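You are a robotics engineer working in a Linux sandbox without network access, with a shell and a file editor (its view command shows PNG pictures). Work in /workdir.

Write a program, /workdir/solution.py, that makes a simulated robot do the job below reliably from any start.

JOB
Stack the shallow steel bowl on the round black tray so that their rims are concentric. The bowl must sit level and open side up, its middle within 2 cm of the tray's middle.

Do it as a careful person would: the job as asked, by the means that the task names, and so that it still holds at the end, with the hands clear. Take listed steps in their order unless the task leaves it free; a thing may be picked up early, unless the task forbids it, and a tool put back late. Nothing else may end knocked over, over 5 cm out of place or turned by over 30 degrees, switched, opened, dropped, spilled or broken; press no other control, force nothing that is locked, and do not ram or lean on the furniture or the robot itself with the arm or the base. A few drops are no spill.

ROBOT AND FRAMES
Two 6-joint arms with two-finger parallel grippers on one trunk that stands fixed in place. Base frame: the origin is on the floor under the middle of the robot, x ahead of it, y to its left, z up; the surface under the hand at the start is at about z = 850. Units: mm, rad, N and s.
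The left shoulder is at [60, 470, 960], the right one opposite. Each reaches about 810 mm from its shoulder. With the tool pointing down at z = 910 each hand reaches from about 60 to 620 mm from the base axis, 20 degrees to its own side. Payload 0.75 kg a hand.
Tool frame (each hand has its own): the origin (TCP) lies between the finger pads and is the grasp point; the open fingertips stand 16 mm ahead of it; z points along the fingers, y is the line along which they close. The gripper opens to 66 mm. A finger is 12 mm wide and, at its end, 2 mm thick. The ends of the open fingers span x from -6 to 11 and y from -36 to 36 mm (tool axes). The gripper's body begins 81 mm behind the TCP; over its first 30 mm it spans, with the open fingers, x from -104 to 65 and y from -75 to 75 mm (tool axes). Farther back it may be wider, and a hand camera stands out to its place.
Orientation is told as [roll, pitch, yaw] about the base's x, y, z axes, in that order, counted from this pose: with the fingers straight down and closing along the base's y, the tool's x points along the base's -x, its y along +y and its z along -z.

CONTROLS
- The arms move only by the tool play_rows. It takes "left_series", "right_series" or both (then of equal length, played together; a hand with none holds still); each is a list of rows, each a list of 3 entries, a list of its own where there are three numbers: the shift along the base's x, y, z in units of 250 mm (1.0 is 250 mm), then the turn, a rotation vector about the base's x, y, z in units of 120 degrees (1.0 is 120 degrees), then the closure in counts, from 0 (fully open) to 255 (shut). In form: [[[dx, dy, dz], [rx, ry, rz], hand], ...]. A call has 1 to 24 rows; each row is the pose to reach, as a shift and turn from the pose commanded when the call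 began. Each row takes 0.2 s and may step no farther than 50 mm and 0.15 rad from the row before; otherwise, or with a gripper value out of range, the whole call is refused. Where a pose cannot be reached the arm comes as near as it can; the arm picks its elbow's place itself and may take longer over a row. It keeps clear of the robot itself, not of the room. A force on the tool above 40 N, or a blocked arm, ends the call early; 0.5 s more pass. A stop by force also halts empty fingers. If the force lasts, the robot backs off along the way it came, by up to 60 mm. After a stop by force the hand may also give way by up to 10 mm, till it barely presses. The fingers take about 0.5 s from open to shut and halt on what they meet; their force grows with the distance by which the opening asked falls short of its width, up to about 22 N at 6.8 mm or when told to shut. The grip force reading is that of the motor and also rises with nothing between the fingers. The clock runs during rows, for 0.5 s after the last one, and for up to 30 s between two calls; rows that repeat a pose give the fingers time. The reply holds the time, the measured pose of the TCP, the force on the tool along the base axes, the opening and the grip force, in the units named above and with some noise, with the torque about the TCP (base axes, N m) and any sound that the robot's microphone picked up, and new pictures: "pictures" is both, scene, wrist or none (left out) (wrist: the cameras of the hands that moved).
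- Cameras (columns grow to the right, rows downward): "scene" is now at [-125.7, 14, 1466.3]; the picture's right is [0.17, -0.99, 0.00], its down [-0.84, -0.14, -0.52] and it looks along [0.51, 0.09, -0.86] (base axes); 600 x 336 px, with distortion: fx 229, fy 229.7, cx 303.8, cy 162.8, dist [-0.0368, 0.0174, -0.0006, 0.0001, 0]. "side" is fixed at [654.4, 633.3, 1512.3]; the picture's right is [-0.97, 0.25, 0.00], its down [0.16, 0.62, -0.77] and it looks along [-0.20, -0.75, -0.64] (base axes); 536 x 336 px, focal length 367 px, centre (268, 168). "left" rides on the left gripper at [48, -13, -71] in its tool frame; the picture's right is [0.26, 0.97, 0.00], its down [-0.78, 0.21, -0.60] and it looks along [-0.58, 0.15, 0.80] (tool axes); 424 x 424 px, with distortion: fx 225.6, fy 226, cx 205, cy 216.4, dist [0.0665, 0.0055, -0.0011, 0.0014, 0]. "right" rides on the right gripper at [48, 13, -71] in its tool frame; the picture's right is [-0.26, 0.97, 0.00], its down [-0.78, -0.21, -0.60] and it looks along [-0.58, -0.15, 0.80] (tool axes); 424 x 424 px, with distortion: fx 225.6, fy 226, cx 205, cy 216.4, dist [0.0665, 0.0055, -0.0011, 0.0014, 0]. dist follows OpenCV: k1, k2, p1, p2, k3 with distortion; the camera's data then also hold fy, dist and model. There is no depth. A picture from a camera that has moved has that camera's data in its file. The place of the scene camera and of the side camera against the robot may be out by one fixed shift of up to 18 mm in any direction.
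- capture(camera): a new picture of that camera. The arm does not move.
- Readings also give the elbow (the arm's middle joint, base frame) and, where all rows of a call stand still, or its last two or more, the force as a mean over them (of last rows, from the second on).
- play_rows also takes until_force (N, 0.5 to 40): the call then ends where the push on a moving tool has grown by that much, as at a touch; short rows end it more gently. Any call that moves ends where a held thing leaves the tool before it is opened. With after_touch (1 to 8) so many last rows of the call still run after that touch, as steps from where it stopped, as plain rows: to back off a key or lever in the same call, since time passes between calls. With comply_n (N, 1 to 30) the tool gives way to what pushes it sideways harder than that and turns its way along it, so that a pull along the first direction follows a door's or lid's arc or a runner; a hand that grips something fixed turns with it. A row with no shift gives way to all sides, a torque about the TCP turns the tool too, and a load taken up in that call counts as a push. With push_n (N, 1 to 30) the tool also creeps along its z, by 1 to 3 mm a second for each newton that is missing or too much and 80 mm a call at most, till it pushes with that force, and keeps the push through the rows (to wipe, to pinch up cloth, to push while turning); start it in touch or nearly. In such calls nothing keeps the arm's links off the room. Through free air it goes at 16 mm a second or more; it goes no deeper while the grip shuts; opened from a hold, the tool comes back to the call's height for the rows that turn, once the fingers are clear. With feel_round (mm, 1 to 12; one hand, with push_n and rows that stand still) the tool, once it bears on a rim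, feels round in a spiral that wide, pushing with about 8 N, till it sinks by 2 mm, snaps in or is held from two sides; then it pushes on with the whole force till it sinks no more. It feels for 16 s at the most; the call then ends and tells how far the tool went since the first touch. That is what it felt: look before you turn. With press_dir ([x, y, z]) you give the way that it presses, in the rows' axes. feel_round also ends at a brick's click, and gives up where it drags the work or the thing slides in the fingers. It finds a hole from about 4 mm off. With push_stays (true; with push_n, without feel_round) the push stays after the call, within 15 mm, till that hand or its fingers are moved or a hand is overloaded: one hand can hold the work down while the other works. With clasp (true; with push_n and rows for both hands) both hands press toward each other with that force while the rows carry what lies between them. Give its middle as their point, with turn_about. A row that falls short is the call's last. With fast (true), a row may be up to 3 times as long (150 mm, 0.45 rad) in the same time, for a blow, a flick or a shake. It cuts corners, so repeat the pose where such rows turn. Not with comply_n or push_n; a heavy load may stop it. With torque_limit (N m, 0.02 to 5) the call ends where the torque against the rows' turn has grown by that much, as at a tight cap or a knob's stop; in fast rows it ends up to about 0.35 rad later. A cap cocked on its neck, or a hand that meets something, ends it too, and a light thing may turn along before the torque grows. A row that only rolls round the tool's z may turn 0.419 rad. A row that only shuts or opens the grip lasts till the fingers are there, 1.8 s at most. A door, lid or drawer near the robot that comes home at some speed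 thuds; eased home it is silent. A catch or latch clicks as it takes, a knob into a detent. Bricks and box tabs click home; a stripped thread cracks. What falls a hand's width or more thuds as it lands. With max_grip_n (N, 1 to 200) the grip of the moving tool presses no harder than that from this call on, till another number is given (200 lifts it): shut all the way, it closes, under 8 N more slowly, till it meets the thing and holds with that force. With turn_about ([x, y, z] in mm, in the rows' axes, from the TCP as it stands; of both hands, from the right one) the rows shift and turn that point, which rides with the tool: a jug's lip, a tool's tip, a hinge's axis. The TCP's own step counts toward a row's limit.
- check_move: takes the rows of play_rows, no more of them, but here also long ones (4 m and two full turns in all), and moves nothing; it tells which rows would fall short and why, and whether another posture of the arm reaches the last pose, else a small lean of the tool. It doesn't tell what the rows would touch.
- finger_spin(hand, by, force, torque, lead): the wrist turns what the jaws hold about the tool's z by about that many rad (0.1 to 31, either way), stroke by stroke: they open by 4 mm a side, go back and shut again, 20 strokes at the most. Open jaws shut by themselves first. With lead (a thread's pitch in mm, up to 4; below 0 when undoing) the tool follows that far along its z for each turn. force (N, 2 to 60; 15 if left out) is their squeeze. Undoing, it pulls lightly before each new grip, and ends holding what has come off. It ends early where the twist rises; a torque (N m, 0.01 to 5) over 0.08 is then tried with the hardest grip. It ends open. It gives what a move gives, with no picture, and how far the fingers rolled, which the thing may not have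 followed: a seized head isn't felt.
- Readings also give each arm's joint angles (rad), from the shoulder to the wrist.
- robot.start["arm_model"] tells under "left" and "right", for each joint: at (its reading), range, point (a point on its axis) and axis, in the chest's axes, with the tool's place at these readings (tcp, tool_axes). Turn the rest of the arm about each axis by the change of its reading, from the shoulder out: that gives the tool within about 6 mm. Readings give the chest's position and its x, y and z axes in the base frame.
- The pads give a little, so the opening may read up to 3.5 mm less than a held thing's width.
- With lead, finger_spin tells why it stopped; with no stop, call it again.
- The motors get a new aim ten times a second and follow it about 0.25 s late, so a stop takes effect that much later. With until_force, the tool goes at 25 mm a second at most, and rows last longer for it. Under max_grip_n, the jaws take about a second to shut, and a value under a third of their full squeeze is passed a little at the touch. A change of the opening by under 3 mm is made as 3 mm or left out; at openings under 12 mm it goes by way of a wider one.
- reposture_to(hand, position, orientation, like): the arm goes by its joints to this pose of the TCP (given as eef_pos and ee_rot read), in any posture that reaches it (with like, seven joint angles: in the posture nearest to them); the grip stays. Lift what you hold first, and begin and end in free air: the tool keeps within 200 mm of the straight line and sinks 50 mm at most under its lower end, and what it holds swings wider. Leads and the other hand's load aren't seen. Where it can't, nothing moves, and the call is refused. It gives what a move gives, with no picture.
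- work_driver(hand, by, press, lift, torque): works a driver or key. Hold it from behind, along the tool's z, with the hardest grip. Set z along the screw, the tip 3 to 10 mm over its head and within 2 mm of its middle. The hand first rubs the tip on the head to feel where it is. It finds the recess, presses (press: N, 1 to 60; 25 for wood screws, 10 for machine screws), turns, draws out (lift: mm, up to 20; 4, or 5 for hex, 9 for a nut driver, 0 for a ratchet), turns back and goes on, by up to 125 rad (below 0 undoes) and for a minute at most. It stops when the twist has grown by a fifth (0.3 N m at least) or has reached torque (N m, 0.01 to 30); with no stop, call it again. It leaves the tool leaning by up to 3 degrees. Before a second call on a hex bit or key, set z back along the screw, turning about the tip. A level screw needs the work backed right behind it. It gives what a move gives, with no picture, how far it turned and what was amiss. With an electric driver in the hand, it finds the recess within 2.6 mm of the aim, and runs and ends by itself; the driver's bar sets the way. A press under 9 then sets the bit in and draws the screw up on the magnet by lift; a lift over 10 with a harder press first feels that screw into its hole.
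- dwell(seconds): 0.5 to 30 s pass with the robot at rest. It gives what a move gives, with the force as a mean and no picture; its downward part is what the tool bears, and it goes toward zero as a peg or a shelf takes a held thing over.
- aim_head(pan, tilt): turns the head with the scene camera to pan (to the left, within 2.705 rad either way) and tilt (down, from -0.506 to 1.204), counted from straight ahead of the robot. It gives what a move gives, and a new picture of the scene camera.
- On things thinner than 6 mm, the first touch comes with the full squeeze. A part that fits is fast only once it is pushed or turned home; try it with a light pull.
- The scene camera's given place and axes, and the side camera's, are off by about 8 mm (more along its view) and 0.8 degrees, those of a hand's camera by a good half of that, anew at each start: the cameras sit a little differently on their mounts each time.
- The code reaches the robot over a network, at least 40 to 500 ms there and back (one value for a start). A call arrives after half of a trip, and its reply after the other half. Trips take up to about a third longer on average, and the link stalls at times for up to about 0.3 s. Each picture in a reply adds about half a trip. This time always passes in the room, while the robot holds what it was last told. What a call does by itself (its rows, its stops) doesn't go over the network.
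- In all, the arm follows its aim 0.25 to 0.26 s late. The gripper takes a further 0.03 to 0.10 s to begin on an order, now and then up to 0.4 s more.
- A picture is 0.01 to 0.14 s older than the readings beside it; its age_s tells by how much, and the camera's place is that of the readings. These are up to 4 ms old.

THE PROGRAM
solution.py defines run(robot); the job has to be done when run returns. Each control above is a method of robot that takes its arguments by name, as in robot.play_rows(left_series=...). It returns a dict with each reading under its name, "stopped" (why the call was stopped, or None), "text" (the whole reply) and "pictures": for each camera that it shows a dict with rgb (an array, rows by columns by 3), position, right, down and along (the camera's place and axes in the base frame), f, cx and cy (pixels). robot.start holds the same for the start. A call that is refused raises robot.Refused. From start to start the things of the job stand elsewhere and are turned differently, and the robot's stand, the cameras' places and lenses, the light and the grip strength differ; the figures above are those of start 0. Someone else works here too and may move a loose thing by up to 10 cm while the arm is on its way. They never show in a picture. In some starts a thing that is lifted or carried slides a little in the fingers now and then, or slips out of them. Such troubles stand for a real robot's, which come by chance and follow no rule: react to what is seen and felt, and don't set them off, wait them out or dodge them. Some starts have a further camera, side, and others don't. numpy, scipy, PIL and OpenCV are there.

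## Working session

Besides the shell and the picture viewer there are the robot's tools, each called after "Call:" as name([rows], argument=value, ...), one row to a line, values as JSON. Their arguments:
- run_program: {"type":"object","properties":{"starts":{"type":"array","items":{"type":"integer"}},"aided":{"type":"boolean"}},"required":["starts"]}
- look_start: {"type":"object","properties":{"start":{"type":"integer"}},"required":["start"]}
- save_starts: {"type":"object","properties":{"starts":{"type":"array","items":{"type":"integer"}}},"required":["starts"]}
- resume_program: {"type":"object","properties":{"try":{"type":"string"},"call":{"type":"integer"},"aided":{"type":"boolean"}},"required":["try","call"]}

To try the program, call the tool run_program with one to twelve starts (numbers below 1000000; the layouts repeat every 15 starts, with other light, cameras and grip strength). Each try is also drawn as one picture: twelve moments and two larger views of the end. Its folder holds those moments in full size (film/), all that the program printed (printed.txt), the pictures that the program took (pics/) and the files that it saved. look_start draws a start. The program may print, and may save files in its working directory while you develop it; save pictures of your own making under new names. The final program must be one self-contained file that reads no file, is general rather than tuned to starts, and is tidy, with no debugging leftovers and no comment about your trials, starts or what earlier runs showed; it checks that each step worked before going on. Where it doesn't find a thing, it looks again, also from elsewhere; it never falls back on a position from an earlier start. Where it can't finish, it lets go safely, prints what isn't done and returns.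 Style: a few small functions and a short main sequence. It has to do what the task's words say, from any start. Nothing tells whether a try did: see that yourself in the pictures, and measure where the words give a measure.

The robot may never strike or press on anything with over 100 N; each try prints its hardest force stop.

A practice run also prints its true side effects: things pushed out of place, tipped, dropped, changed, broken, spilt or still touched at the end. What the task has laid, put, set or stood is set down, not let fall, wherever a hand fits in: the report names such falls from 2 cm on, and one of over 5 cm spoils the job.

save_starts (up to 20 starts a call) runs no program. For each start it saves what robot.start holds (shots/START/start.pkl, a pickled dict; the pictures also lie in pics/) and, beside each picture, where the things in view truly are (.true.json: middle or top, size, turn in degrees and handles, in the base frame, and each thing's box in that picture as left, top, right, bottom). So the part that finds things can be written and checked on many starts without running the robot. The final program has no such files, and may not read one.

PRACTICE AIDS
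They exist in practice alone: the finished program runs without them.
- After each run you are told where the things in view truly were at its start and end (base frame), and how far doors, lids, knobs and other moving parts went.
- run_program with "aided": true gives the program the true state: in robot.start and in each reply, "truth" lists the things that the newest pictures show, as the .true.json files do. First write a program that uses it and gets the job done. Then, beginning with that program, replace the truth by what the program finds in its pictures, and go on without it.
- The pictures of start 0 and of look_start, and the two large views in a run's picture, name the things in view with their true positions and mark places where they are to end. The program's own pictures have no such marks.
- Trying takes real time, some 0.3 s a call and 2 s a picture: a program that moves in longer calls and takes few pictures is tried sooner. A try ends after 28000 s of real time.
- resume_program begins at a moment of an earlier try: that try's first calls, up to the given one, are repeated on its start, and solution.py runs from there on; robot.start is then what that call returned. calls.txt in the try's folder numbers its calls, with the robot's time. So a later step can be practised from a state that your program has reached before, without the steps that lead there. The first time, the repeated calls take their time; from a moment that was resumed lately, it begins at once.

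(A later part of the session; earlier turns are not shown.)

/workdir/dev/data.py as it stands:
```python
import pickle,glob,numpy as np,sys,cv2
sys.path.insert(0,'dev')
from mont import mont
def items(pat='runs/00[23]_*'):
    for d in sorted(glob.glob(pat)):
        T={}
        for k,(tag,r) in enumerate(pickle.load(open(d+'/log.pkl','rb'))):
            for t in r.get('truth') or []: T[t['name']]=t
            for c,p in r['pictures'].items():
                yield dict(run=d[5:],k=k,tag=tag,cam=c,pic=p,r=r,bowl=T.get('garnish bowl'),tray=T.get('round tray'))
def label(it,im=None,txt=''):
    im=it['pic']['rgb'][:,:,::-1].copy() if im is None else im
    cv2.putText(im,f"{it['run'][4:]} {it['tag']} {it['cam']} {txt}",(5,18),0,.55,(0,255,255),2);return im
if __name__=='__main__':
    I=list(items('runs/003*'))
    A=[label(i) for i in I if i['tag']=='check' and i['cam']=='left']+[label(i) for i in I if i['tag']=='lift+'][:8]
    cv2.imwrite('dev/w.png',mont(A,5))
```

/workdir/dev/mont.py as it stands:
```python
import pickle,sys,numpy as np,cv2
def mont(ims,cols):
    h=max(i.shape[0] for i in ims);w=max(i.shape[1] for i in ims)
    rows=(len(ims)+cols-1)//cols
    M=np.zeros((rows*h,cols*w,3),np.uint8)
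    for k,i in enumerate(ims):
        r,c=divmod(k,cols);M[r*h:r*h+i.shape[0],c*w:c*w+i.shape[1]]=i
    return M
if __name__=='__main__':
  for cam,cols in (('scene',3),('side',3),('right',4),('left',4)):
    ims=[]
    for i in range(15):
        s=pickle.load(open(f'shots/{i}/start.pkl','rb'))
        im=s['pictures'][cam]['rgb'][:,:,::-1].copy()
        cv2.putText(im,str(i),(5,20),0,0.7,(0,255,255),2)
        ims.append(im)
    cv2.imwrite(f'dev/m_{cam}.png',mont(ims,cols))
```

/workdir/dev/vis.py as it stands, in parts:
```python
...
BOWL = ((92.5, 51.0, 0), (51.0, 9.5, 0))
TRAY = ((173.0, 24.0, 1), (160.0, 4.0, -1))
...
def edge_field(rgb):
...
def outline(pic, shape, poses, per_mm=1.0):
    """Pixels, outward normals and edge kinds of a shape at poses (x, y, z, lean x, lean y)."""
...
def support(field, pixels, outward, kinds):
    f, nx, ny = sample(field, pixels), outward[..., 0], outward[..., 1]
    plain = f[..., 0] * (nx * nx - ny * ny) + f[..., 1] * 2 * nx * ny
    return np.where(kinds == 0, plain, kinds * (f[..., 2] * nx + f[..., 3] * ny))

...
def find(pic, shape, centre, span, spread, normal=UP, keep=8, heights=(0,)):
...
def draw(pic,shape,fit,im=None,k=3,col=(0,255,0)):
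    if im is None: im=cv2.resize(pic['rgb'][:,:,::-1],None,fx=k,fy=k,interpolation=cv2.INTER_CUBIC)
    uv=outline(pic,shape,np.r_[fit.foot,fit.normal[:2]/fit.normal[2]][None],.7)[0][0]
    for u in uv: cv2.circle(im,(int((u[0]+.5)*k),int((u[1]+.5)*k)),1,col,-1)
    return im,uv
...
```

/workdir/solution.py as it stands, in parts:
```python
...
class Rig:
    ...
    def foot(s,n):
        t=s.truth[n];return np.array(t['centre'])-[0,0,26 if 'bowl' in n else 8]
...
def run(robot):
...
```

View /workdir/dev/w.png

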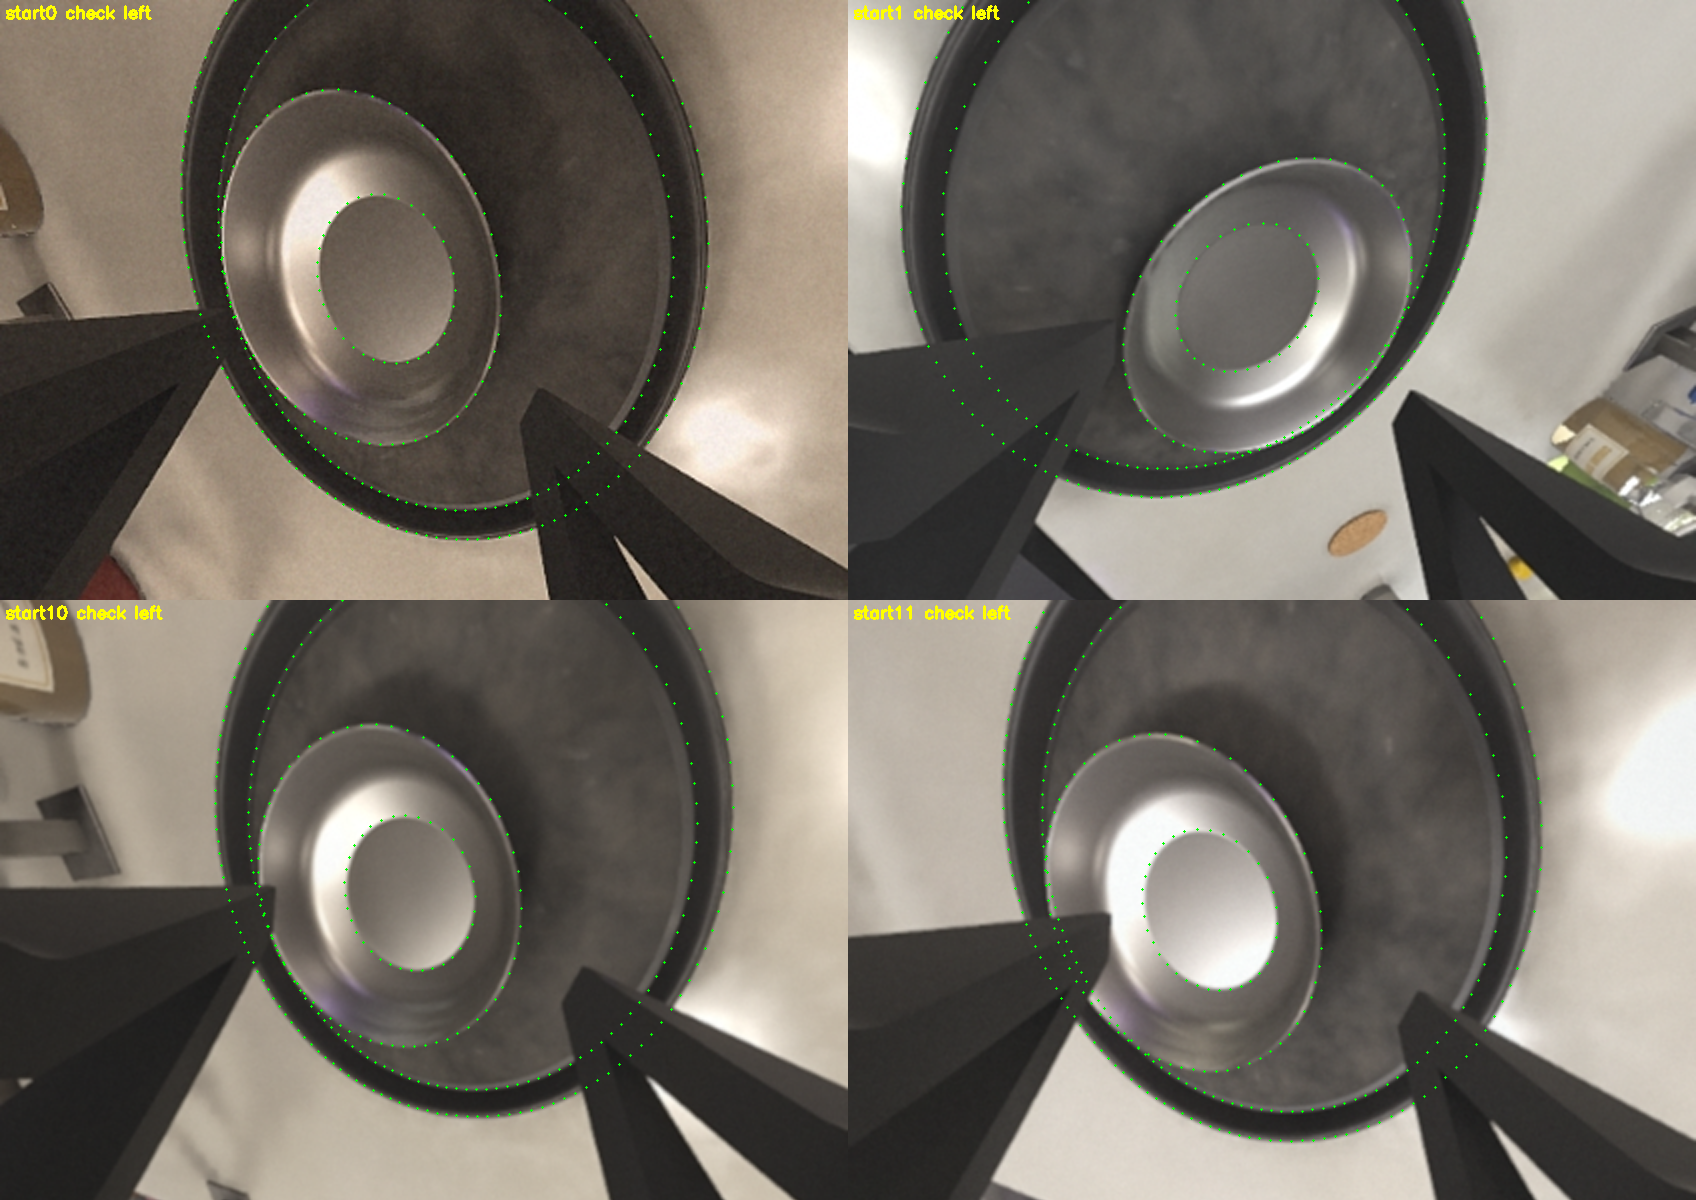

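```bash
cd /workdir; sed -i 's/^BOWL = .*/BOWL = ((93.7, 51.0, 0), (51.7, 9.0, 0))/; s/^TRAY = .*/TRAY = ((173.0, 24.0, 1), (159.0, 7.0, -1))/' dev/vis.py; cat > dev/t_scene.py <<'E'
import sys,time;sys.path.insert(0,'dev')
from vis import *
from data import *
np.set_printoptions(precision=1,suppress=True,linewidth=170)
ims=[];t0=time.time();n=0;run=None;line=''
for it in items('runs/003*'):
    if it['cam']!='scene' or it['tag']!='survey': continue
    tr=np.array(it['bowl']['centre'])-[0,0,26];tt=np.array(it['tray']['centre'])-[0,0,12];pic=it['pic']
    c=np.array([500,0,850.])
    g=find(pic,TRAY,c,(350,650),(8,.01))
    f=find(pic,BOWL,c,(350,650),(8,.01),keep=12);n+=1
    onz=lambda p,z:pic['position']+(p-pic['position'])*(z-pic['position'][2])/(p[2]-pic['position'][2])
    eb=(onz(f.foot,tr[2])-tr)[:2];et=(onz(g.foot,850)-tt)[:2]
    if it['run']!=run: print(line);run=it['run'];line=f"{run[9:]:3} tray {et} z{g.foot[2]-850:.0f} {g.score:.2f}"
    line+=f" | {'T' if tr[2]>852 else ''} b-t {eb-et} z{f.foot[2]-tr[2]:.0f} {f.score:.2f} {g.score:.2f}"
    if tr[2]>852:
        im,uv=draw(pic,TRAY,g,k=4);draw(pic,BOWL,f,im,k=4);c=(uv.mean(0)*4).astype(int)
        ims.append(label(it,cv2.getRectSubPix(im,(560,440),(int(c[0]),int(c[1])))))
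print(line,(time.time()-t0)/n)
cv2.imwrite('dev/w.png',mont(ims,4))
E
python3 dev/t_scene.py
```

```text
0   tray [-7.9 -9.4] z-2 0.58 |  b-t [-7.7  7.4] z-0 0.40 0.58 |  b-t [-2.  7.] z-3 0.48 0.58 | T b-t [ 0.7 -0.7] z1 0.43 0.57
1   tray [-2.2 -8.4] z-12 0.65 |  b-t [ 5.9 18.5] z-6 0.35 0.65 |  b-t [ 3.6 10.6] z-9 0.40 0.65 | T b-t [ 0.1 -1.5] z-3 0.39 0.66
10  tray [-21.6  -8.8] z-9 0.49 |  b-t [8.  8.7] z-2 0.39 0.49 |  b-t [10.7  4.2] z-8 0.47 0.50 | T b-t [0.3 0.1] z-1 0.43 0.45
11  tray [ 4.2 17.4] z1 0.61 |  b-t [ 5.1 -0.3] z-2 0.36 0.61 |  b-t [ 1.4 -1.1] z-3 0.53 0.61 | T b-t [-0.7 -1.9] z1 0.42 0.55
14  tray [-8.8 21.8] z-2 0.67 |  b-t [-5.4  3.8] z-1 0.47 0.67 |  b-t [-6.4  6.1] z-2 0.44 0.67 |  b-t [-1.7  2.5] z-4 0.51 0.67 | T b-t [-1.5 -1.7] z-0 0.37 0.65
2   tray [-15.1 -13.9] z-8 0.57 |  b-t [-6.7  9.6] z-1 0.43 0.57 | T b-t [ 1.9 -0.3] z-1 0.47 0.53
4   tray [11.9 -2. ] z6 0.64 |  b-t [ 2.7 -2.4] z2 0.59 0.64 |  b-t [ 4.1 -2.5] z1 0.57 0.65 | T b-t [-0.6 -0.5] z-1 0.35 0.64
5   tray [-8.8 -9.5] z-4 0.58 |  b-t [2.8 5.7] z-5 0.57 0.58 | T b-t [ 2.2 -0.2] z-2 0.46 0.56
6   tray [ -2.8 -11.9] z-5 0.64 |  b-t [0.8 6.6] z-5 0.48 0.64 |  b-t [0.8 5.6] z-5 0.50 0.64 | T b-t [0.  0.6] z-0 0.46 0.64
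7   tray [-25.4 -31.8] z-23 0.62 |  b-t [ 7.9 22.1] z-6 0.43 0.62 |  b-t [ 1.4 17.5] z-5 0.41 0.62 | T b-t [0.9 0.3] z-6 0.44 0.62
8   tray [-20.5   7.2] z-5 0.62 |  b-t [3.2 4.7] z1 0.46 0.62 |  b-t [7.6 1.4] z-4 0.47 0.62 | T b-t [ 0.9 -0.9] z-1 0.45 0.61
9   tray [30.6  7.8] z24 0.61 |  b-t [-12.2 -16.8] z5 0.43 0.61 |  b-t [ -6.6 -13.2] z8 0.51 0.60 |  b-t [ -8.6 -15.8] z6 0.50 0.60 |  b-t [ -6.6 -13.1] z8 0.50 0.61 | T b-t [1.8 1.2] z-2 0.30 0.61 0.7852978448610048
```

View /workdir/dev/w.png

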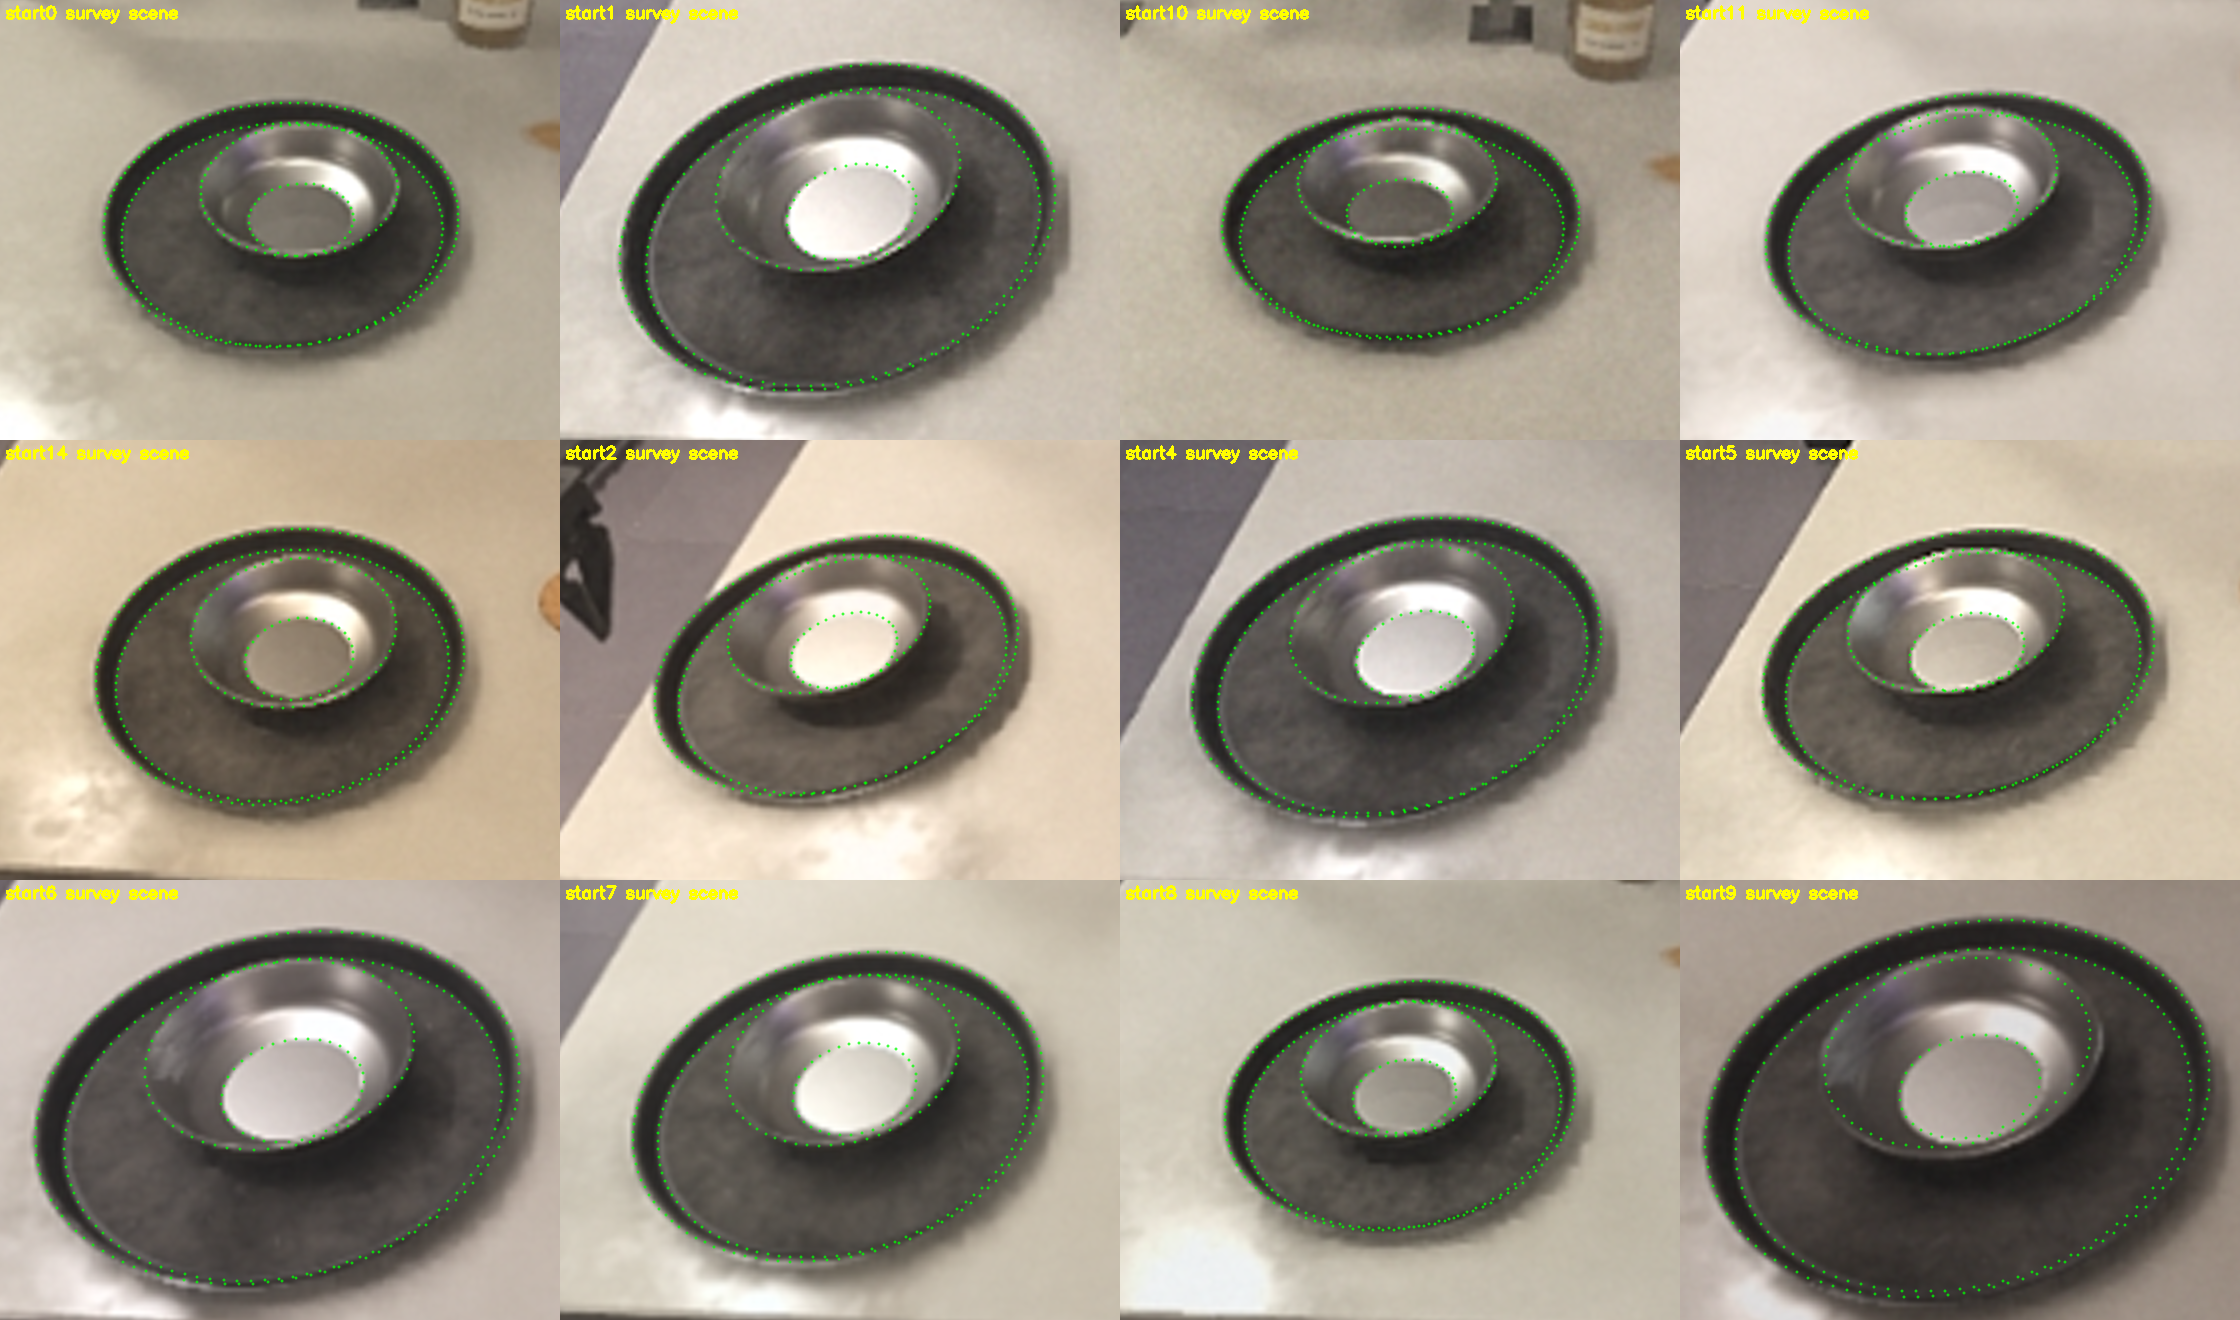

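```bash
cd /workdir; cat > dev/t_scene2.py <<'E'
import sys,time;sys.path.insert(0,'dev')
import vis
from vis import *
from data import *
np.set_printoptions(precision=2,suppress=True,linewidth=170)
def rings(pic,shape,f):
    F=edge_field(pic['rgb']);pose=np.r_[f.foot,f.normal[:2]/f.normal[2]][None]
    return np.array([support(F,*outline(pic,(s,),pose)).mean() for s in shape])
vis.max=lambda a,*b,key=None: (sorted(a,key=key)[::-1] if key else max(a,*b))
TP=[];FP=[];TT=[];FT=[]
for it in items('runs/003*'):
    if it['cam']!='scene' or it['tag']!='survey': continue
    tr=np.array(it['bowl']['centre'])-[0,0,26];pic=it['pic']
    gs=find(pic,TRAY,np.array([500,0,850.]),(350,650),(8,.01));g=gs[0]
    fs=find(pic,BOWL,np.array([500,0,g.foot[2]+2]),(350,650),(4,.01),keep=30)
    TP.append(rings(pic,BOWL,fs[0]));FP+=[np.r_[rings(pic,BOWL,f),f.foot[:2]] for f in fs if np.linalg.norm(f.foot-fs[0].foot)>90]
    TT.append(g.score);FT+=[f.score for f in gs if np.linalg.norm(f.foot-g.foot)>60]
TP=np.array(TP);FP=np.array(FP)
print('true',TP.min(0),np.sort(np.sqrt(TP.prod(1)))[:5]);print(TP[np.argsort(TP[:,0])[:4]],TP[np.argsort(TP[:,1])[:4]])
print('false by rim',FP[np.argsort(-FP[:,0])[:4]]);print('false by base',FP[np.argsort(-FP[:,1])[:4]]);print('gm',np.sort(np.sqrt(FP[:,:2].clip(0).prod(1)))[-5:])
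print(min(TT),max(FT))
del vis.max
onz=lambda pic,p,z:pic['position']+(p-pic['position'])*(z-pic['position'][2])/(p[2]-pic['position'][2])
for it in items('runs/003*'):
    if it['cam']!='scene' or it['tag'] not in('survey','down12'): continue
    tr=np.array(it['bowl']['centre'])-[0,0,26];tt=np.array(it['tray']['centre'])-[0,0,12];pic=it['pic']
    if it['tag']=='survey': g0=find(pic,TRAY,tt,60,(8,.01));continue
    if np.linalg.norm(tr-tt)>80: continue
    g=find(pic,TRAY,g0.foot,120,(2,.003),normal=g0.normal)
    f=find(pic,BOWL,g.foot+[0,0,tr[2]-850],50,(3,.05))
    print(it['run'],'tray shift',g.foot-g0.foot,round(g.score,2),'bowl err',(f.foot+26*f.normal-g.foot)-(tr+[0,0,26]-tt),'tilt',np.degrees(np.arccos(f.normal[2])).round(1),it['bowl']['tilt'],rings(pic,BOWL,f))
E
python3 dev/t_scene2.py
```

```text
true [0.28 0.28] [0.33 0.33 0.36 0.36 0.38]
[[0.28 0.52]
 [0.32 0.49]
 [0.34 0.37]
 [0.36 0.3 ]] [[0.53 0.28]
 [0.38 0.29]
 [0.43 0.3 ]
 [0.36 0.3 ]]
false by rim [[  0.26   0.08 599.52  87.22]
 [  0.26   0.03 481.76 434.43]
 [  0.26   0.09 599.49  87.6 ]
 [  0.26   0.11 677.69  54.41]]
false by base [[   0.04    0.68  670.5  -108.02]
 [   0.05    0.67  670.55 -108.  ]
 [   0.04    0.66  670.64 -107.97]
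 [   0.07    0.66  520.99 -124.87]]
gm [0.23 0.23 0.23 0.23 0.23]
0.45306525232265343 0.12636889529914797
003_start0 tray shift [0.54 0.72 0.46] 0.33 bowl err [-2.56 -3.65  0.41] tilt 2.6 4 [0.31 0.41]
003_start1 tray shift [ 0.19  1.47 -0.07] 0.47 bowl err [-0.14 -1.84  0.2 ] tilt 1.5 0 [0.32 0.42]
003_start10 tray shift [-0.92 -0.   -0.22] 0.32 bowl err [ 5.13 -0.85 -0.07] tilt 1.0 5 [0.18 0.32]
003_start11 tray shift [-2.88 -0.98  0.52] 0.34 bowl err [1.16 2.52 0.03] tilt 1.7 5 [0.24 0.36]
003_start14 tray shift [-0.44 -0.    0.15] 0.44 bowl err [5.91 2.91 0.09] tilt 0.6 5 [0.29 0.46]
003_start2 tray shift [-0.4   0.33 -0.04] 0.33 bowl err [ 22.19 -16.93   0.04] tilt 0.1 4 [0.23 0.17]
003_start4 tray shift [-0.29  0.67  0.78] 0.41 bowl err [-0.47 -1.46  0.33] tilt 2.1 2 [0.35 0.55]
003_start5 tray shift [ 0.36  0.5  -0.02] 0.34 bowl err [ 1.2  -0.62  0.27] tilt 2.1 3 [0.24 0.26]
003_start6 tray shift [-0.    0.55  0.37] 0.38 bowl err [ 0.21 -1.07  0.4 ] tilt 2.2 4 [0.32 0.59]
003_start7 tray shift [ 0.94  1.86 -0.26] 0.36 bowl err [17.03 -6.28  0.11] tilt 1.3 5 [0.33 0.29]
003_start8 tray shift [0.31 0.74 0.18] 0.35 bowl err [ 0.82 -0.44  0.22] tilt 1.5 4 [0.33 0.34]
003_start9 tray shift [-1.66 -1.21  0.93] 0.38 bowl err [-1.71 -2.66  0.61] tilt 4.0 4 [0.38 0.61]
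```

```bash
cd /workdir; ls; cat dev/vis.py; cat solution.py
```

```text
dev
pics
runs
shots
solution.py
start0
import cv2, numpy as np
from collections import namedtuple
from scipy.optimize import least_squares
from scipy.spatial.transform import Rotation

UP = np.array([0.0, 0.0, 1.0])
TABLE_Z = 850.0
# Circles that show on a thing: radius, height over its foot, and the kind of edge
# (0: any sharp edge, +1: darker inside, -1: darker outside).
BOWL = ((93.7, 51.0, 0), (51.7, 9.0, 0))
TRAY = ((173.0, 24.0, 1), (159.0, 7.0, -1))
Fit = namedtuple("Fit", "foot normal score")

def unit(v):
    return v / (np.linalg.norm(v, axis=-1, keepdims=True) + 1e-9)

def project(pic, points):
    d = points - pic["position"]
    depth = np.maximum(d @ pic["along"], 1.0)
    x, y = (np.clip(d @ pic[axis] / depth, -2, 2) for axis in ("right", "down"))
    k1, k2, p1, p2, k3 = pic.get("dist", np.zeros(5))
    r2 = x * x + y * y
    gain = 1 + r2 * (k1 + r2 * (k2 + r2 * k3))
    u = x * gain + 2 * p1 * x * y + p2 * (r2 + 2 * x * x)
    v = y * gain + 2 * p2 * x * y + p1 * (r2 + 2 * y * y)
    return np.stack([pic["cx"] + pic["f"] * u, pic["cy"] + pic.get("fy", pic["f"]) * v], -1)

def sample(image, pixels):
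    return cv2.remap(image, pixels.astype(np.float32), None, cv2.INTER_LINEAR)

def edge_field(rgb):
    light = np.log(rgb.astype(np.float32) + 50)
    fine = cv2.GaussianBlur(light, (0, 0), 0.8)
    band = fine - cv2.GaussianBlur(light, (0, 0), 3.0)
    gx, gy = (cv2.Sobel(band, cv2.CV_32F, i, 1 - i) / 8 for i in (1, 0))
    xx, yy, xy = (gx * gx).mean(2), (gy * gy).mean(2), (gx * gy).mean(2)
    peak = cv2.dilate(xx + yy, np.ones((5, 5))) + 0.008 ** 2
    sx, sy = (cv2.Sobel(fine.mean(2), cv2.CV_32F, i, 1 - i) / 8 for i in (1, 0))
    step = np.sqrt(cv2.dilate(sx * sx + sy * sy, np.ones((5, 5))) + 0.05 ** 2)
    return np.dstack([(xx - yy) / peak, 2 * xy / peak, sx / step, sy / step])

def outline(pic, shape, poses, per_mm=1.0):
    """Pixels, outward normals and edge kinds of a shape at poses (x, y, z, lean x, lean y)."""
    normal = unit(np.c_[poses[:, 3:], np.ones(len(poses))])[:, None]
    u = unit(np.cross([0, 1, 0], normal))
    v = np.cross(normal, u)
    pixels, outward, kinds = [], [], []
    for radius, height, kind in shape:
        a = np.linspace(0, 2 * np.pi, int(radius * per_mm), endpoint=False)[:, None]
        ring = project(pic, poses[:, None, :3] + height * normal + radius * (np.cos(a) * u + np.sin(a) * v))
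        tangent = unit(np.roll(ring, -1, 1) - np.roll(ring, 1, 1))
        pixels.append(ring)
        outward.append(tangent[..., ::-1] * [-1, 1])
        kinds += [kind] * len(a)
    return np.hstack(pixels), np.hstack(outward), np.array(kinds)

def support(field, pixels, outward, kinds):
    f, nx, ny = sample(field, pixels), outward[..., 0], outward[..., 1]
    plain = f[..., 0] * (nx * nx - ny * ny) + f[..., 1] * 2 * nx * ny
    return np.where(kinds == 0, plain, kinds * (f[..., 2] * nx + f[..., 3] * ny))

def refine(pic, field, shape, pose, prior, spread, widths):
    for width in widths:
        pixels, outward, kinds = outline(pic, shape, pose[None])
        shifts = np.linspace(-width, width, 25)[:, None]
        found = support(field, pixels + shifts[..., None] * outward, outward, kinds)
        best = (found * (1 - 0.5 * (shifts / width) ** 2)).argmax(0)
        edges, weight = pixels + shifts[best] * outward, found.max(0).clip(0)
        for _ in range(3):
            steps = np.diag(spread) * 0.01
            miss = ((outline(pic, shape, np.vstack([pose, pose + steps]))[0] - edges) * outward).sum(-1)
            slope = (miss[1:] - miss[0]).T / 0.01
            w = weight ** 2 / (1 + (miss[0] / (0.4 * width)) ** 2) * 0.3
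            pose = pose - spread * np.linalg.solve(slope.T @ (slope * w[:, None]) + np.eye(5), slope.T @ (w * miss[0]) + (pose - prior) / spread)
    return pose

def find(pic, shape, centre, span, spread, normal=UP, keep=8, heights=(0,)):
    field = edge_field(pic["rgb"])
    pixel = np.linalg.norm(centre - pic["position"]) / pic["f"]
    blur = max(1.2, 2.5 / pixel)
    step = blur * pixel * 1.3
    prior = np.r_[centre, normal[:2] / normal[2]]
    span = np.broadcast_to(span, 2)
    offsets = np.stack(np.meshgrid(np.arange(-span[0], span[0] + 1, step), np.arange(-span[1], span[1] + 1, step), heights, 0, 0), -1).reshape(-1, 5)
    offsets[:, 2] -= offsets[:, :2] @ prior[3:]
    poses = prior + offsets
    soft = cv2.GaussianBlur(field, (0, 0), blur)
    scores = np.concatenate([support(soft, *outline(pic, shape, part, 0.4)).mean(1) for part in np.array_split(poses, len(poses) // 4000 + 1)])
    fits = []
    for _ in range(keep):
        start = poses[scores.argmax()]
        scores[np.linalg.norm(poses - start, axis=1) < 2.5 * step] = -9
        pose = refine(pic, field, shape, start, np.r_[start[:2], prior[2:]], np.r_[100, 100, spread, ][[0,1,2,3,3]], blur * np.array([3, 3, 2, 2, 1.5, 1.5, 1, 1]))
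        fits.append(Fit(pose[:3], unit(np.r_[pose[3:], 1]), support(field, *outline(pic, shape, pose[None])).mean()))
    return max(fits, key=lambda fit: fit.score)

def draw(pic,shape,fit,im=None,k=3,col=(0,255,0)):
    if im is None: im=cv2.resize(pic['rgb'][:,:,::-1],None,fx=k,fy=k,interpolation=cv2.INTER_CUBIC)
    uv=outline(pic,shape,np.r_[fit.foot,fit.normal[:2]/fit.normal[2]][None],.7)[0][0]
    for u in uv: cv2.circle(im,(int((u[0]+.5)*k),int((u[1]+.5)*k)),1,col,-1)
    return im,uv
def level(fit,tcp):
    R=Rotation.align_vectors([UP],[fit.normal])[0]
    return tcp+R.apply(fit.foot-tcp),R
import numpy as np, pickle
from scipy.spatial.transform import Rotation as Rot
np.set_printoptions(precision=1,suppress=True,linewidth=160)
SH={'left':np.array([60,470,960.]),'right':np.array([60,-470,960.])}
DOWN=Rot.from_euler('y',np.pi)
TILT=np.radians(28)
LOG=[]
class Lost(Exception): pass
class Rig:
    def __init__(s,robot):
        s.robot=robot;s.now=robot.start;s.grip={'left':0,'right':0};s.truth={}
        s.note('start',robot.start)
    def note(s,tag,r):
        if r.get('pictures'):
            for t in r.get('truth') or []: s.truth[t['name']]=t
            LOG.append((tag,dict(r)))
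            print('   truth',tag,[(t['name'][-4:],t['centre'],t.get('tilt')) for t in r.get('truth') or [] if 'bowl' in t['name'] or 'tray' in t['name']])
    def foot(s,n):
        t=s.truth[n];return np.array(t['centre'])-[0,0,26 if 'bowl' in n else 8]
    def pose(s,side):
        return np.array(s.now[side+'_eef_pos']),Rot.from_euler('xyz',s.now[side+'_ee_rot'])*DOWN
    def move(s,side,p,R,step=35,tag='',hold=1,**kw):
        p0,R0=s.pose(side);d=p-p0;w=(R*R0.inv()).as_rotvec()
        n=int(max(np.linalg.norm(d)/step,np.linalg.norm(w)/0.13))+1
        if n>22:
            s.move(side,p0+d/2,Rot.from_rotvec(w/2)*R0,step);return s.move(side,p,R,step,tag,hold,**kw)
        fr=list(np.arange(1,n+1)/n)+[1]*hold
        rows=[[list(d*f/250),list(w*f/np.radians(120)),s.grip[side]] for f in fr]
        s.now=s.robot.play_rows(**{side+'_series':rows},**kw)
        p1,R1=s.pose(side)
        print(tag,side,'t',s.now['time_s'],'at',p1,'err',p1-p,np.degrees((R1*R.inv()).as_rotvec()),'F',s.now[side+'_ft_force'],'gap',s.now[side+'_finger_gap'],s.now[side+'_gripper_force'],s.now['stopped'])
        if s.now['stopped'] or 'sound' in s.now['text']: print('!!',s.now['text'])
        s.note(tag,s.now)
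        if tag[:4] in('lift','carr','over','down') and (s.now['stopped'] or s.now[side+'_finger_gap']<1.5): raise Lost
    def go(s,side,p,R,tag='',step=35,**kw):
        s.move(side,p,R,step,tag);s.move(side,p,R,step,tag+'+',**kw)
    def fingers(s,side,c,tag='',**kw):
        s.grip[side]=c;s.move(side,*s.pose(side),tag=tag,hold=3,**kw)
def grasp_pose(c,az,sgn):
    u=np.array([np.cos(az),np.sin(az),0]);ez=np.array([0,0,1.])
    z=u*np.sin(TILT)-ez*np.cos(TILT);y=sgn*(u*np.cos(TILT)+ez*np.sin(TILT))
    return c-92*u+51*ez+11*z,Rot.from_matrix(np.c_[np.cross(y,z),y,z])
def azim(side,c):
    d=c-SH[side];return np.arctan2(d[1],d[0])
def park(g,side):
    g.move(side,SH[side]+[210,0,140],DOWN,tag='park')
def view(g,side,b,sgn,tag):
    p,R=grasp_pose(b,azim(side,b),sgn);x,y,z=R.as_matrix().T
    g.move(side,p-150*z+65*x+55*sgn*y,R,tag=tag,pictures='wrist')
def carry(g,side,t,sgn):
    g.grip[side]=0
    view(g,side,g.foot('garnish bowl'),sgn,'view')
    b=g.foot('garnish bowl')
    p,R=grasp_pose(b,azim(side,b),sgn);x,y,z=R.as_matrix().T
    g.grip[side]=60
    g.go(side,p-60*z,R,'pre',pictures='wrist')
    if np.linalg.norm(g.foot('garnish bowl')-b)>10: print('MOVED');raise Lost
    g.go(side,p,R,'in',step=15,pictures='wrist')
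    if np.linalg.norm(g.foot('garnish bowl')-b)>10: print('MOVED');raise Lost
    g.fingers(side,255,'shut')
    g.go(side,p+[0,0,36],R,'lift',step=10,pictures='wrist')
    tray=t is None
    if tray: t=g.foot('round tray')
    n=int(np.linalg.norm(t-b)/60)+1
    for f in np.arange(1,n+1)/n:
        c=np.r_[(b+(t-b)*f)[:2],850+38]
        g.move(side,*grasp_pose(c,azim(side,c),sgn),step=20,tag='carry',hold=0)
    g.move(side,*grasp_pose(c,azim(side,c),sgn),step=20,tag='over',hold=0,pictures='both')
    if tray: t=g.foot('round tray')
    q,Q=grasp_pose(t,azim(side,t),sgn)
    for h in (20,12,8,4,0,-4,-8):
        g.move(side,q+[0,0,h],Q,step=6,tag=f'down{h}',hold=1,**({'pictures':'both'} if h==12 else {}))
    g.fingers(side,60,'open')
    return t
def out(g,side):
    g.grip[side]=60
    p,R=g.pose(side)
    g.move(side,p-60*R.as_matrix()[:,2]+[0,0,50],R,step=20,tag='out')
    g.grip[side]=0
def run(robot):
    g=Rig(robot)
    try:
        park(g,'left');park(g,'right')
        g.note('survey',robot.aim_head(pan=0.05,tilt=0.85))
        flip=int(robot.start['pictures']['scene']['f'])%3==0
        for k in range(5):
            b=g.foot('garnish bowl')
            if np.linalg.norm((b-g.foot('round tray'))[:2])<20: break
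            side='left'
            try:
                if np.linalg.norm(b-SH['left'])>700:
                    side='right';sgn=-1 if b[0]>520 or flip else 1
                    spot=np.array([400,-80,850.])
                    if np.linalg.norm(g.foot('round tray')-spot)<330: spot=np.array([310,-150,850.])
                    t=carry(g,'right',spot,sgn)
                else:
                    sgn=1 if flip else -1
                    t=carry(g,'left',None,sgn)
                out(g,side)
                view(g,side,t,sgn,'check')
            except Lost:
                g.fingers(side,60,'lost',pictures='both');out(g,side)
            park(g,side)
            g.note('survey',robot.capture(camera='scene'))
    finally:
        pickle.dump(LOG,open('log.pkl','wb'))
```

```bash
cd /workdir; ls dev runs; cat dev/data.py dev/mont.py dev/t_scene2.py dev/t_scene.py; nproc; free -g
```

```text
dev:
crop.png
crop.py
data.py
edges.png
edges.py
fit_right.png
fit_scene.png
fit_side.png
fit_tray.png
m_left.png
m_right.png
m_scene.png
m_side.png
mont.py
s.png
shape.py
shape2.py
show.py
t_scene.py
t_scene2.py
t_tray.py
t_wrist.py
vis.py
vis0.py
w.png

runs:
002_start3
003_start0
003_start1
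003_start10
003_start11
003_start14
003_start2
003_start4
003_start5
003_start6
003_start7
003_start8
003_start9
import pickle,glob,numpy as np,sys,cv2
sys.path.insert(0,'dev')
from mont import mont
def items(pat='runs/00[23]_*'):
    for d in sorted(glob.glob(pat)):
        T={}
        for k,(tag,r) in enumerate(pickle.load(open(d+'/log.pkl','rb'))):
            for t in r.get('truth') or []: T[t['name']]=t
            for c,p in r['pictures'].items():
                yield dict(run=d[5:],k=k,tag=tag,cam=c,pic=p,r=r,bowl=T.get('garnish bowl'),tray=T.get('round tray'))
def label(it,im=None,txt=''):
    im=it['pic']['rgb'][:,:,::-1].copy() if im is None else im
    cv2.putText(im,f"{it['run'][4:]} {it['tag']} {it['cam']} {txt}",(5,18),0,.55,(0,255,255),2);return im
if __name__=='__main__':
    I=list(items('runs/003*'))
    A=[label(i) for i in I if i['tag']=='check' and i['cam']=='left']+[label(i) for i in I if i['tag']=='lift+'][:8]
    cv2.imwrite('dev/w.png',mont(A,5))
import pickle,sys,numpy as np,cv2
def mont(ims,cols):
    h=max(i.shape[0] for i in ims);w=max(i.shape[1] for i in ims)
    rows=(len(ims)+cols-1)//cols
    M=np.zeros((rows*h,cols*w,3),np.uint8)
    for k,i in enumerate(ims):
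        r,c=divmod(k,cols);M[r*h:r*h+i.shape[0],c*w:c*w+i.shape[1]]=i
    return M
if __name__=='__main__':
  for cam,cols in (('scene',3),('side',3),('right',4),('left',4)):
    ims=[]
    for i in range(15):
        s=pickle.load(open(f'shots/{i}/start.pkl','rb'))
        im=s['pictures'][cam]['rgb'][:,:,::-1].copy()
        cv2.putText(im,str(i),(5,20),0,0.7,(0,255,255),2)
        ims.append(im)
    cv2.imwrite(f'dev/m_{cam}.png',mont(ims,cols))
import sys,time;sys.path.insert(0,'dev')
import vis
from vis import *
from data import *
np.set_printoptions(precision=2,suppress=True,linewidth=170)
def rings(pic,shape,f):
    F=edge_field(pic['rgb']);pose=np.r_[f.foot,f.normal[:2]/f.normal[2]][None]
    return np.array([support(F,*outline(pic,(s,),pose)).mean() for s in shape])
vis.max=lambda a,*b,key=None: (sorted(a,key=key)[::-1] if key else max(a,*b))
TP=[];FP=[];TT=[];FT=[]
for it in items('runs/003*'):
    if it['cam']!='scene' or it['tag']!='survey': continue
    tr=np.array(it['bowl']['centre'])-[0,0,26];pic=it['pic']
    gs=find(pic,TRAY,np.array([500,0,850.]),(350,650),(8,.01));g=gs[0]
    fs=find(pic,BOWL,np.array([500,0,g.foot[2]+2]),(350,650),(4,.01),keep=30)
    TP.append(rings(pic,BOWL,fs[0]));FP+=[np.r_[rings(pic,BOWL,f),f.foot[:2]] for f in fs if np.linalg.norm(f.foot-fs[0].foot)>90]
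    TT.append(g.score);FT+=[f.score for f in gs if np.linalg.norm(f.foot-g.foot)>60]
TP=np.array(TP);FP=np.array(FP)
print('true',TP.min(0),np.sort(np.sqrt(TP.prod(1)))[:5]);print(TP[np.argsort(TP[:,0])[:4]],TP[np.argsort(TP[:,1])[:4]])
print('false by rim',FP[np.argsort(-FP[:,0])[:4]]);print('false by base',FP[np.argsort(-FP[:,1])[:4]]);print('gm',np.sort(np.sqrt(FP[:,:2].clip(0).prod(1)))[-5:])
print(min(TT),max(FT))
del vis.max
onz=lambda pic,p,z:pic['position']+(p-pic['position'])*(z-pic['position'][2])/(p[2]-pic['position'][2])
for it in items('runs/003*'):
    if it['cam']!='scene' or it['tag'] not in('survey','down12'): continue
    tr=np.array(it['bowl']['centre'])-[0,0,26];tt=np.array(it['tray']['centre'])-[0,0,12];pic=it['pic']
    if it['tag']=='survey': g0=find(pic,TRAY,tt,60,(8,.01));continue
    if np.linalg.norm(tr-tt)>80: continue
    g=find(pic,TRAY,g0.foot,120,(2,.003),normal=g0.normal)
    f=find(pic,BOWL,g.foot+[0,0,tr[2]-850],50,(3,.05))
    print(it['run'],'tray shift',g.foot-g0.foot,round(g.score,2),'bowl err',(f.foot+26*f.normal-g.foot)-(tr+[0,0,26]-tt),'tilt',np.degrees(np.arccos(f.normal[2])).round(1),it['bowl']['tilt'],rings(pic,BOWL,f))
import sys,time;sys.path.insert(0,'dev')
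from vis import *
from data import *
np.set_printoptions(precision=1,suppress=True,linewidth=170)
ims=[];t0=time.time();n=0;run=None;line=''
for it in items('runs/003*'):
    if it['cam']!='scene' or it['tag']!='survey': continue
    tr=np.array(it['bowl']['centre'])-[0,0,26];tt=np.array(it['tray']['centre'])-[0,0,12];pic=it['pic']
    c=np.array([500,0,850.])
    g=find(pic,TRAY,c,(350,650),(8,.01))
    f=find(pic,BOWL,c,(350,650),(8,.01),keep=12);n+=1
    onz=lambda p,z:pic['position']+(p-pic['position'])*(z-pic['position'][2])/(p[2]-pic['position'][2])
    eb=(onz(f.foot,tr[2])-tr)[:2];et=(onz(g.foot,850)-tt)[:2]
    if it['run']!=run: print(line);run=it['run'];line=f"{run[9:]:3} tray {et} z{g.foot[2]-850:.0f} {g.score:.2f}"
    line+=f" | {'T' if tr[2]>852 else ''} b-t {eb-et} z{f.foot[2]-tr[2]:.0f} {f.score:.2f} {g.score:.2f}"
    if tr[2]>852:
        im,uv=draw(pic,TRAY,g,k=4);draw(pic,BOWL,f,im,k=4);c=(uv.mean(0)*4).astype(int)
        ims.append(label(it,cv2.getRectSubPix(im,(560,440),(int(c[0]),int(c[1])))))
print(line,(time.time()-t0)/n)
cv2.imwrite('dev/w.png',mont(ims,4))
2
               total        used        free      shared  buff/cache   available
Mem:               3           0           3           0           0           3
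Swap:              0           0           0
```

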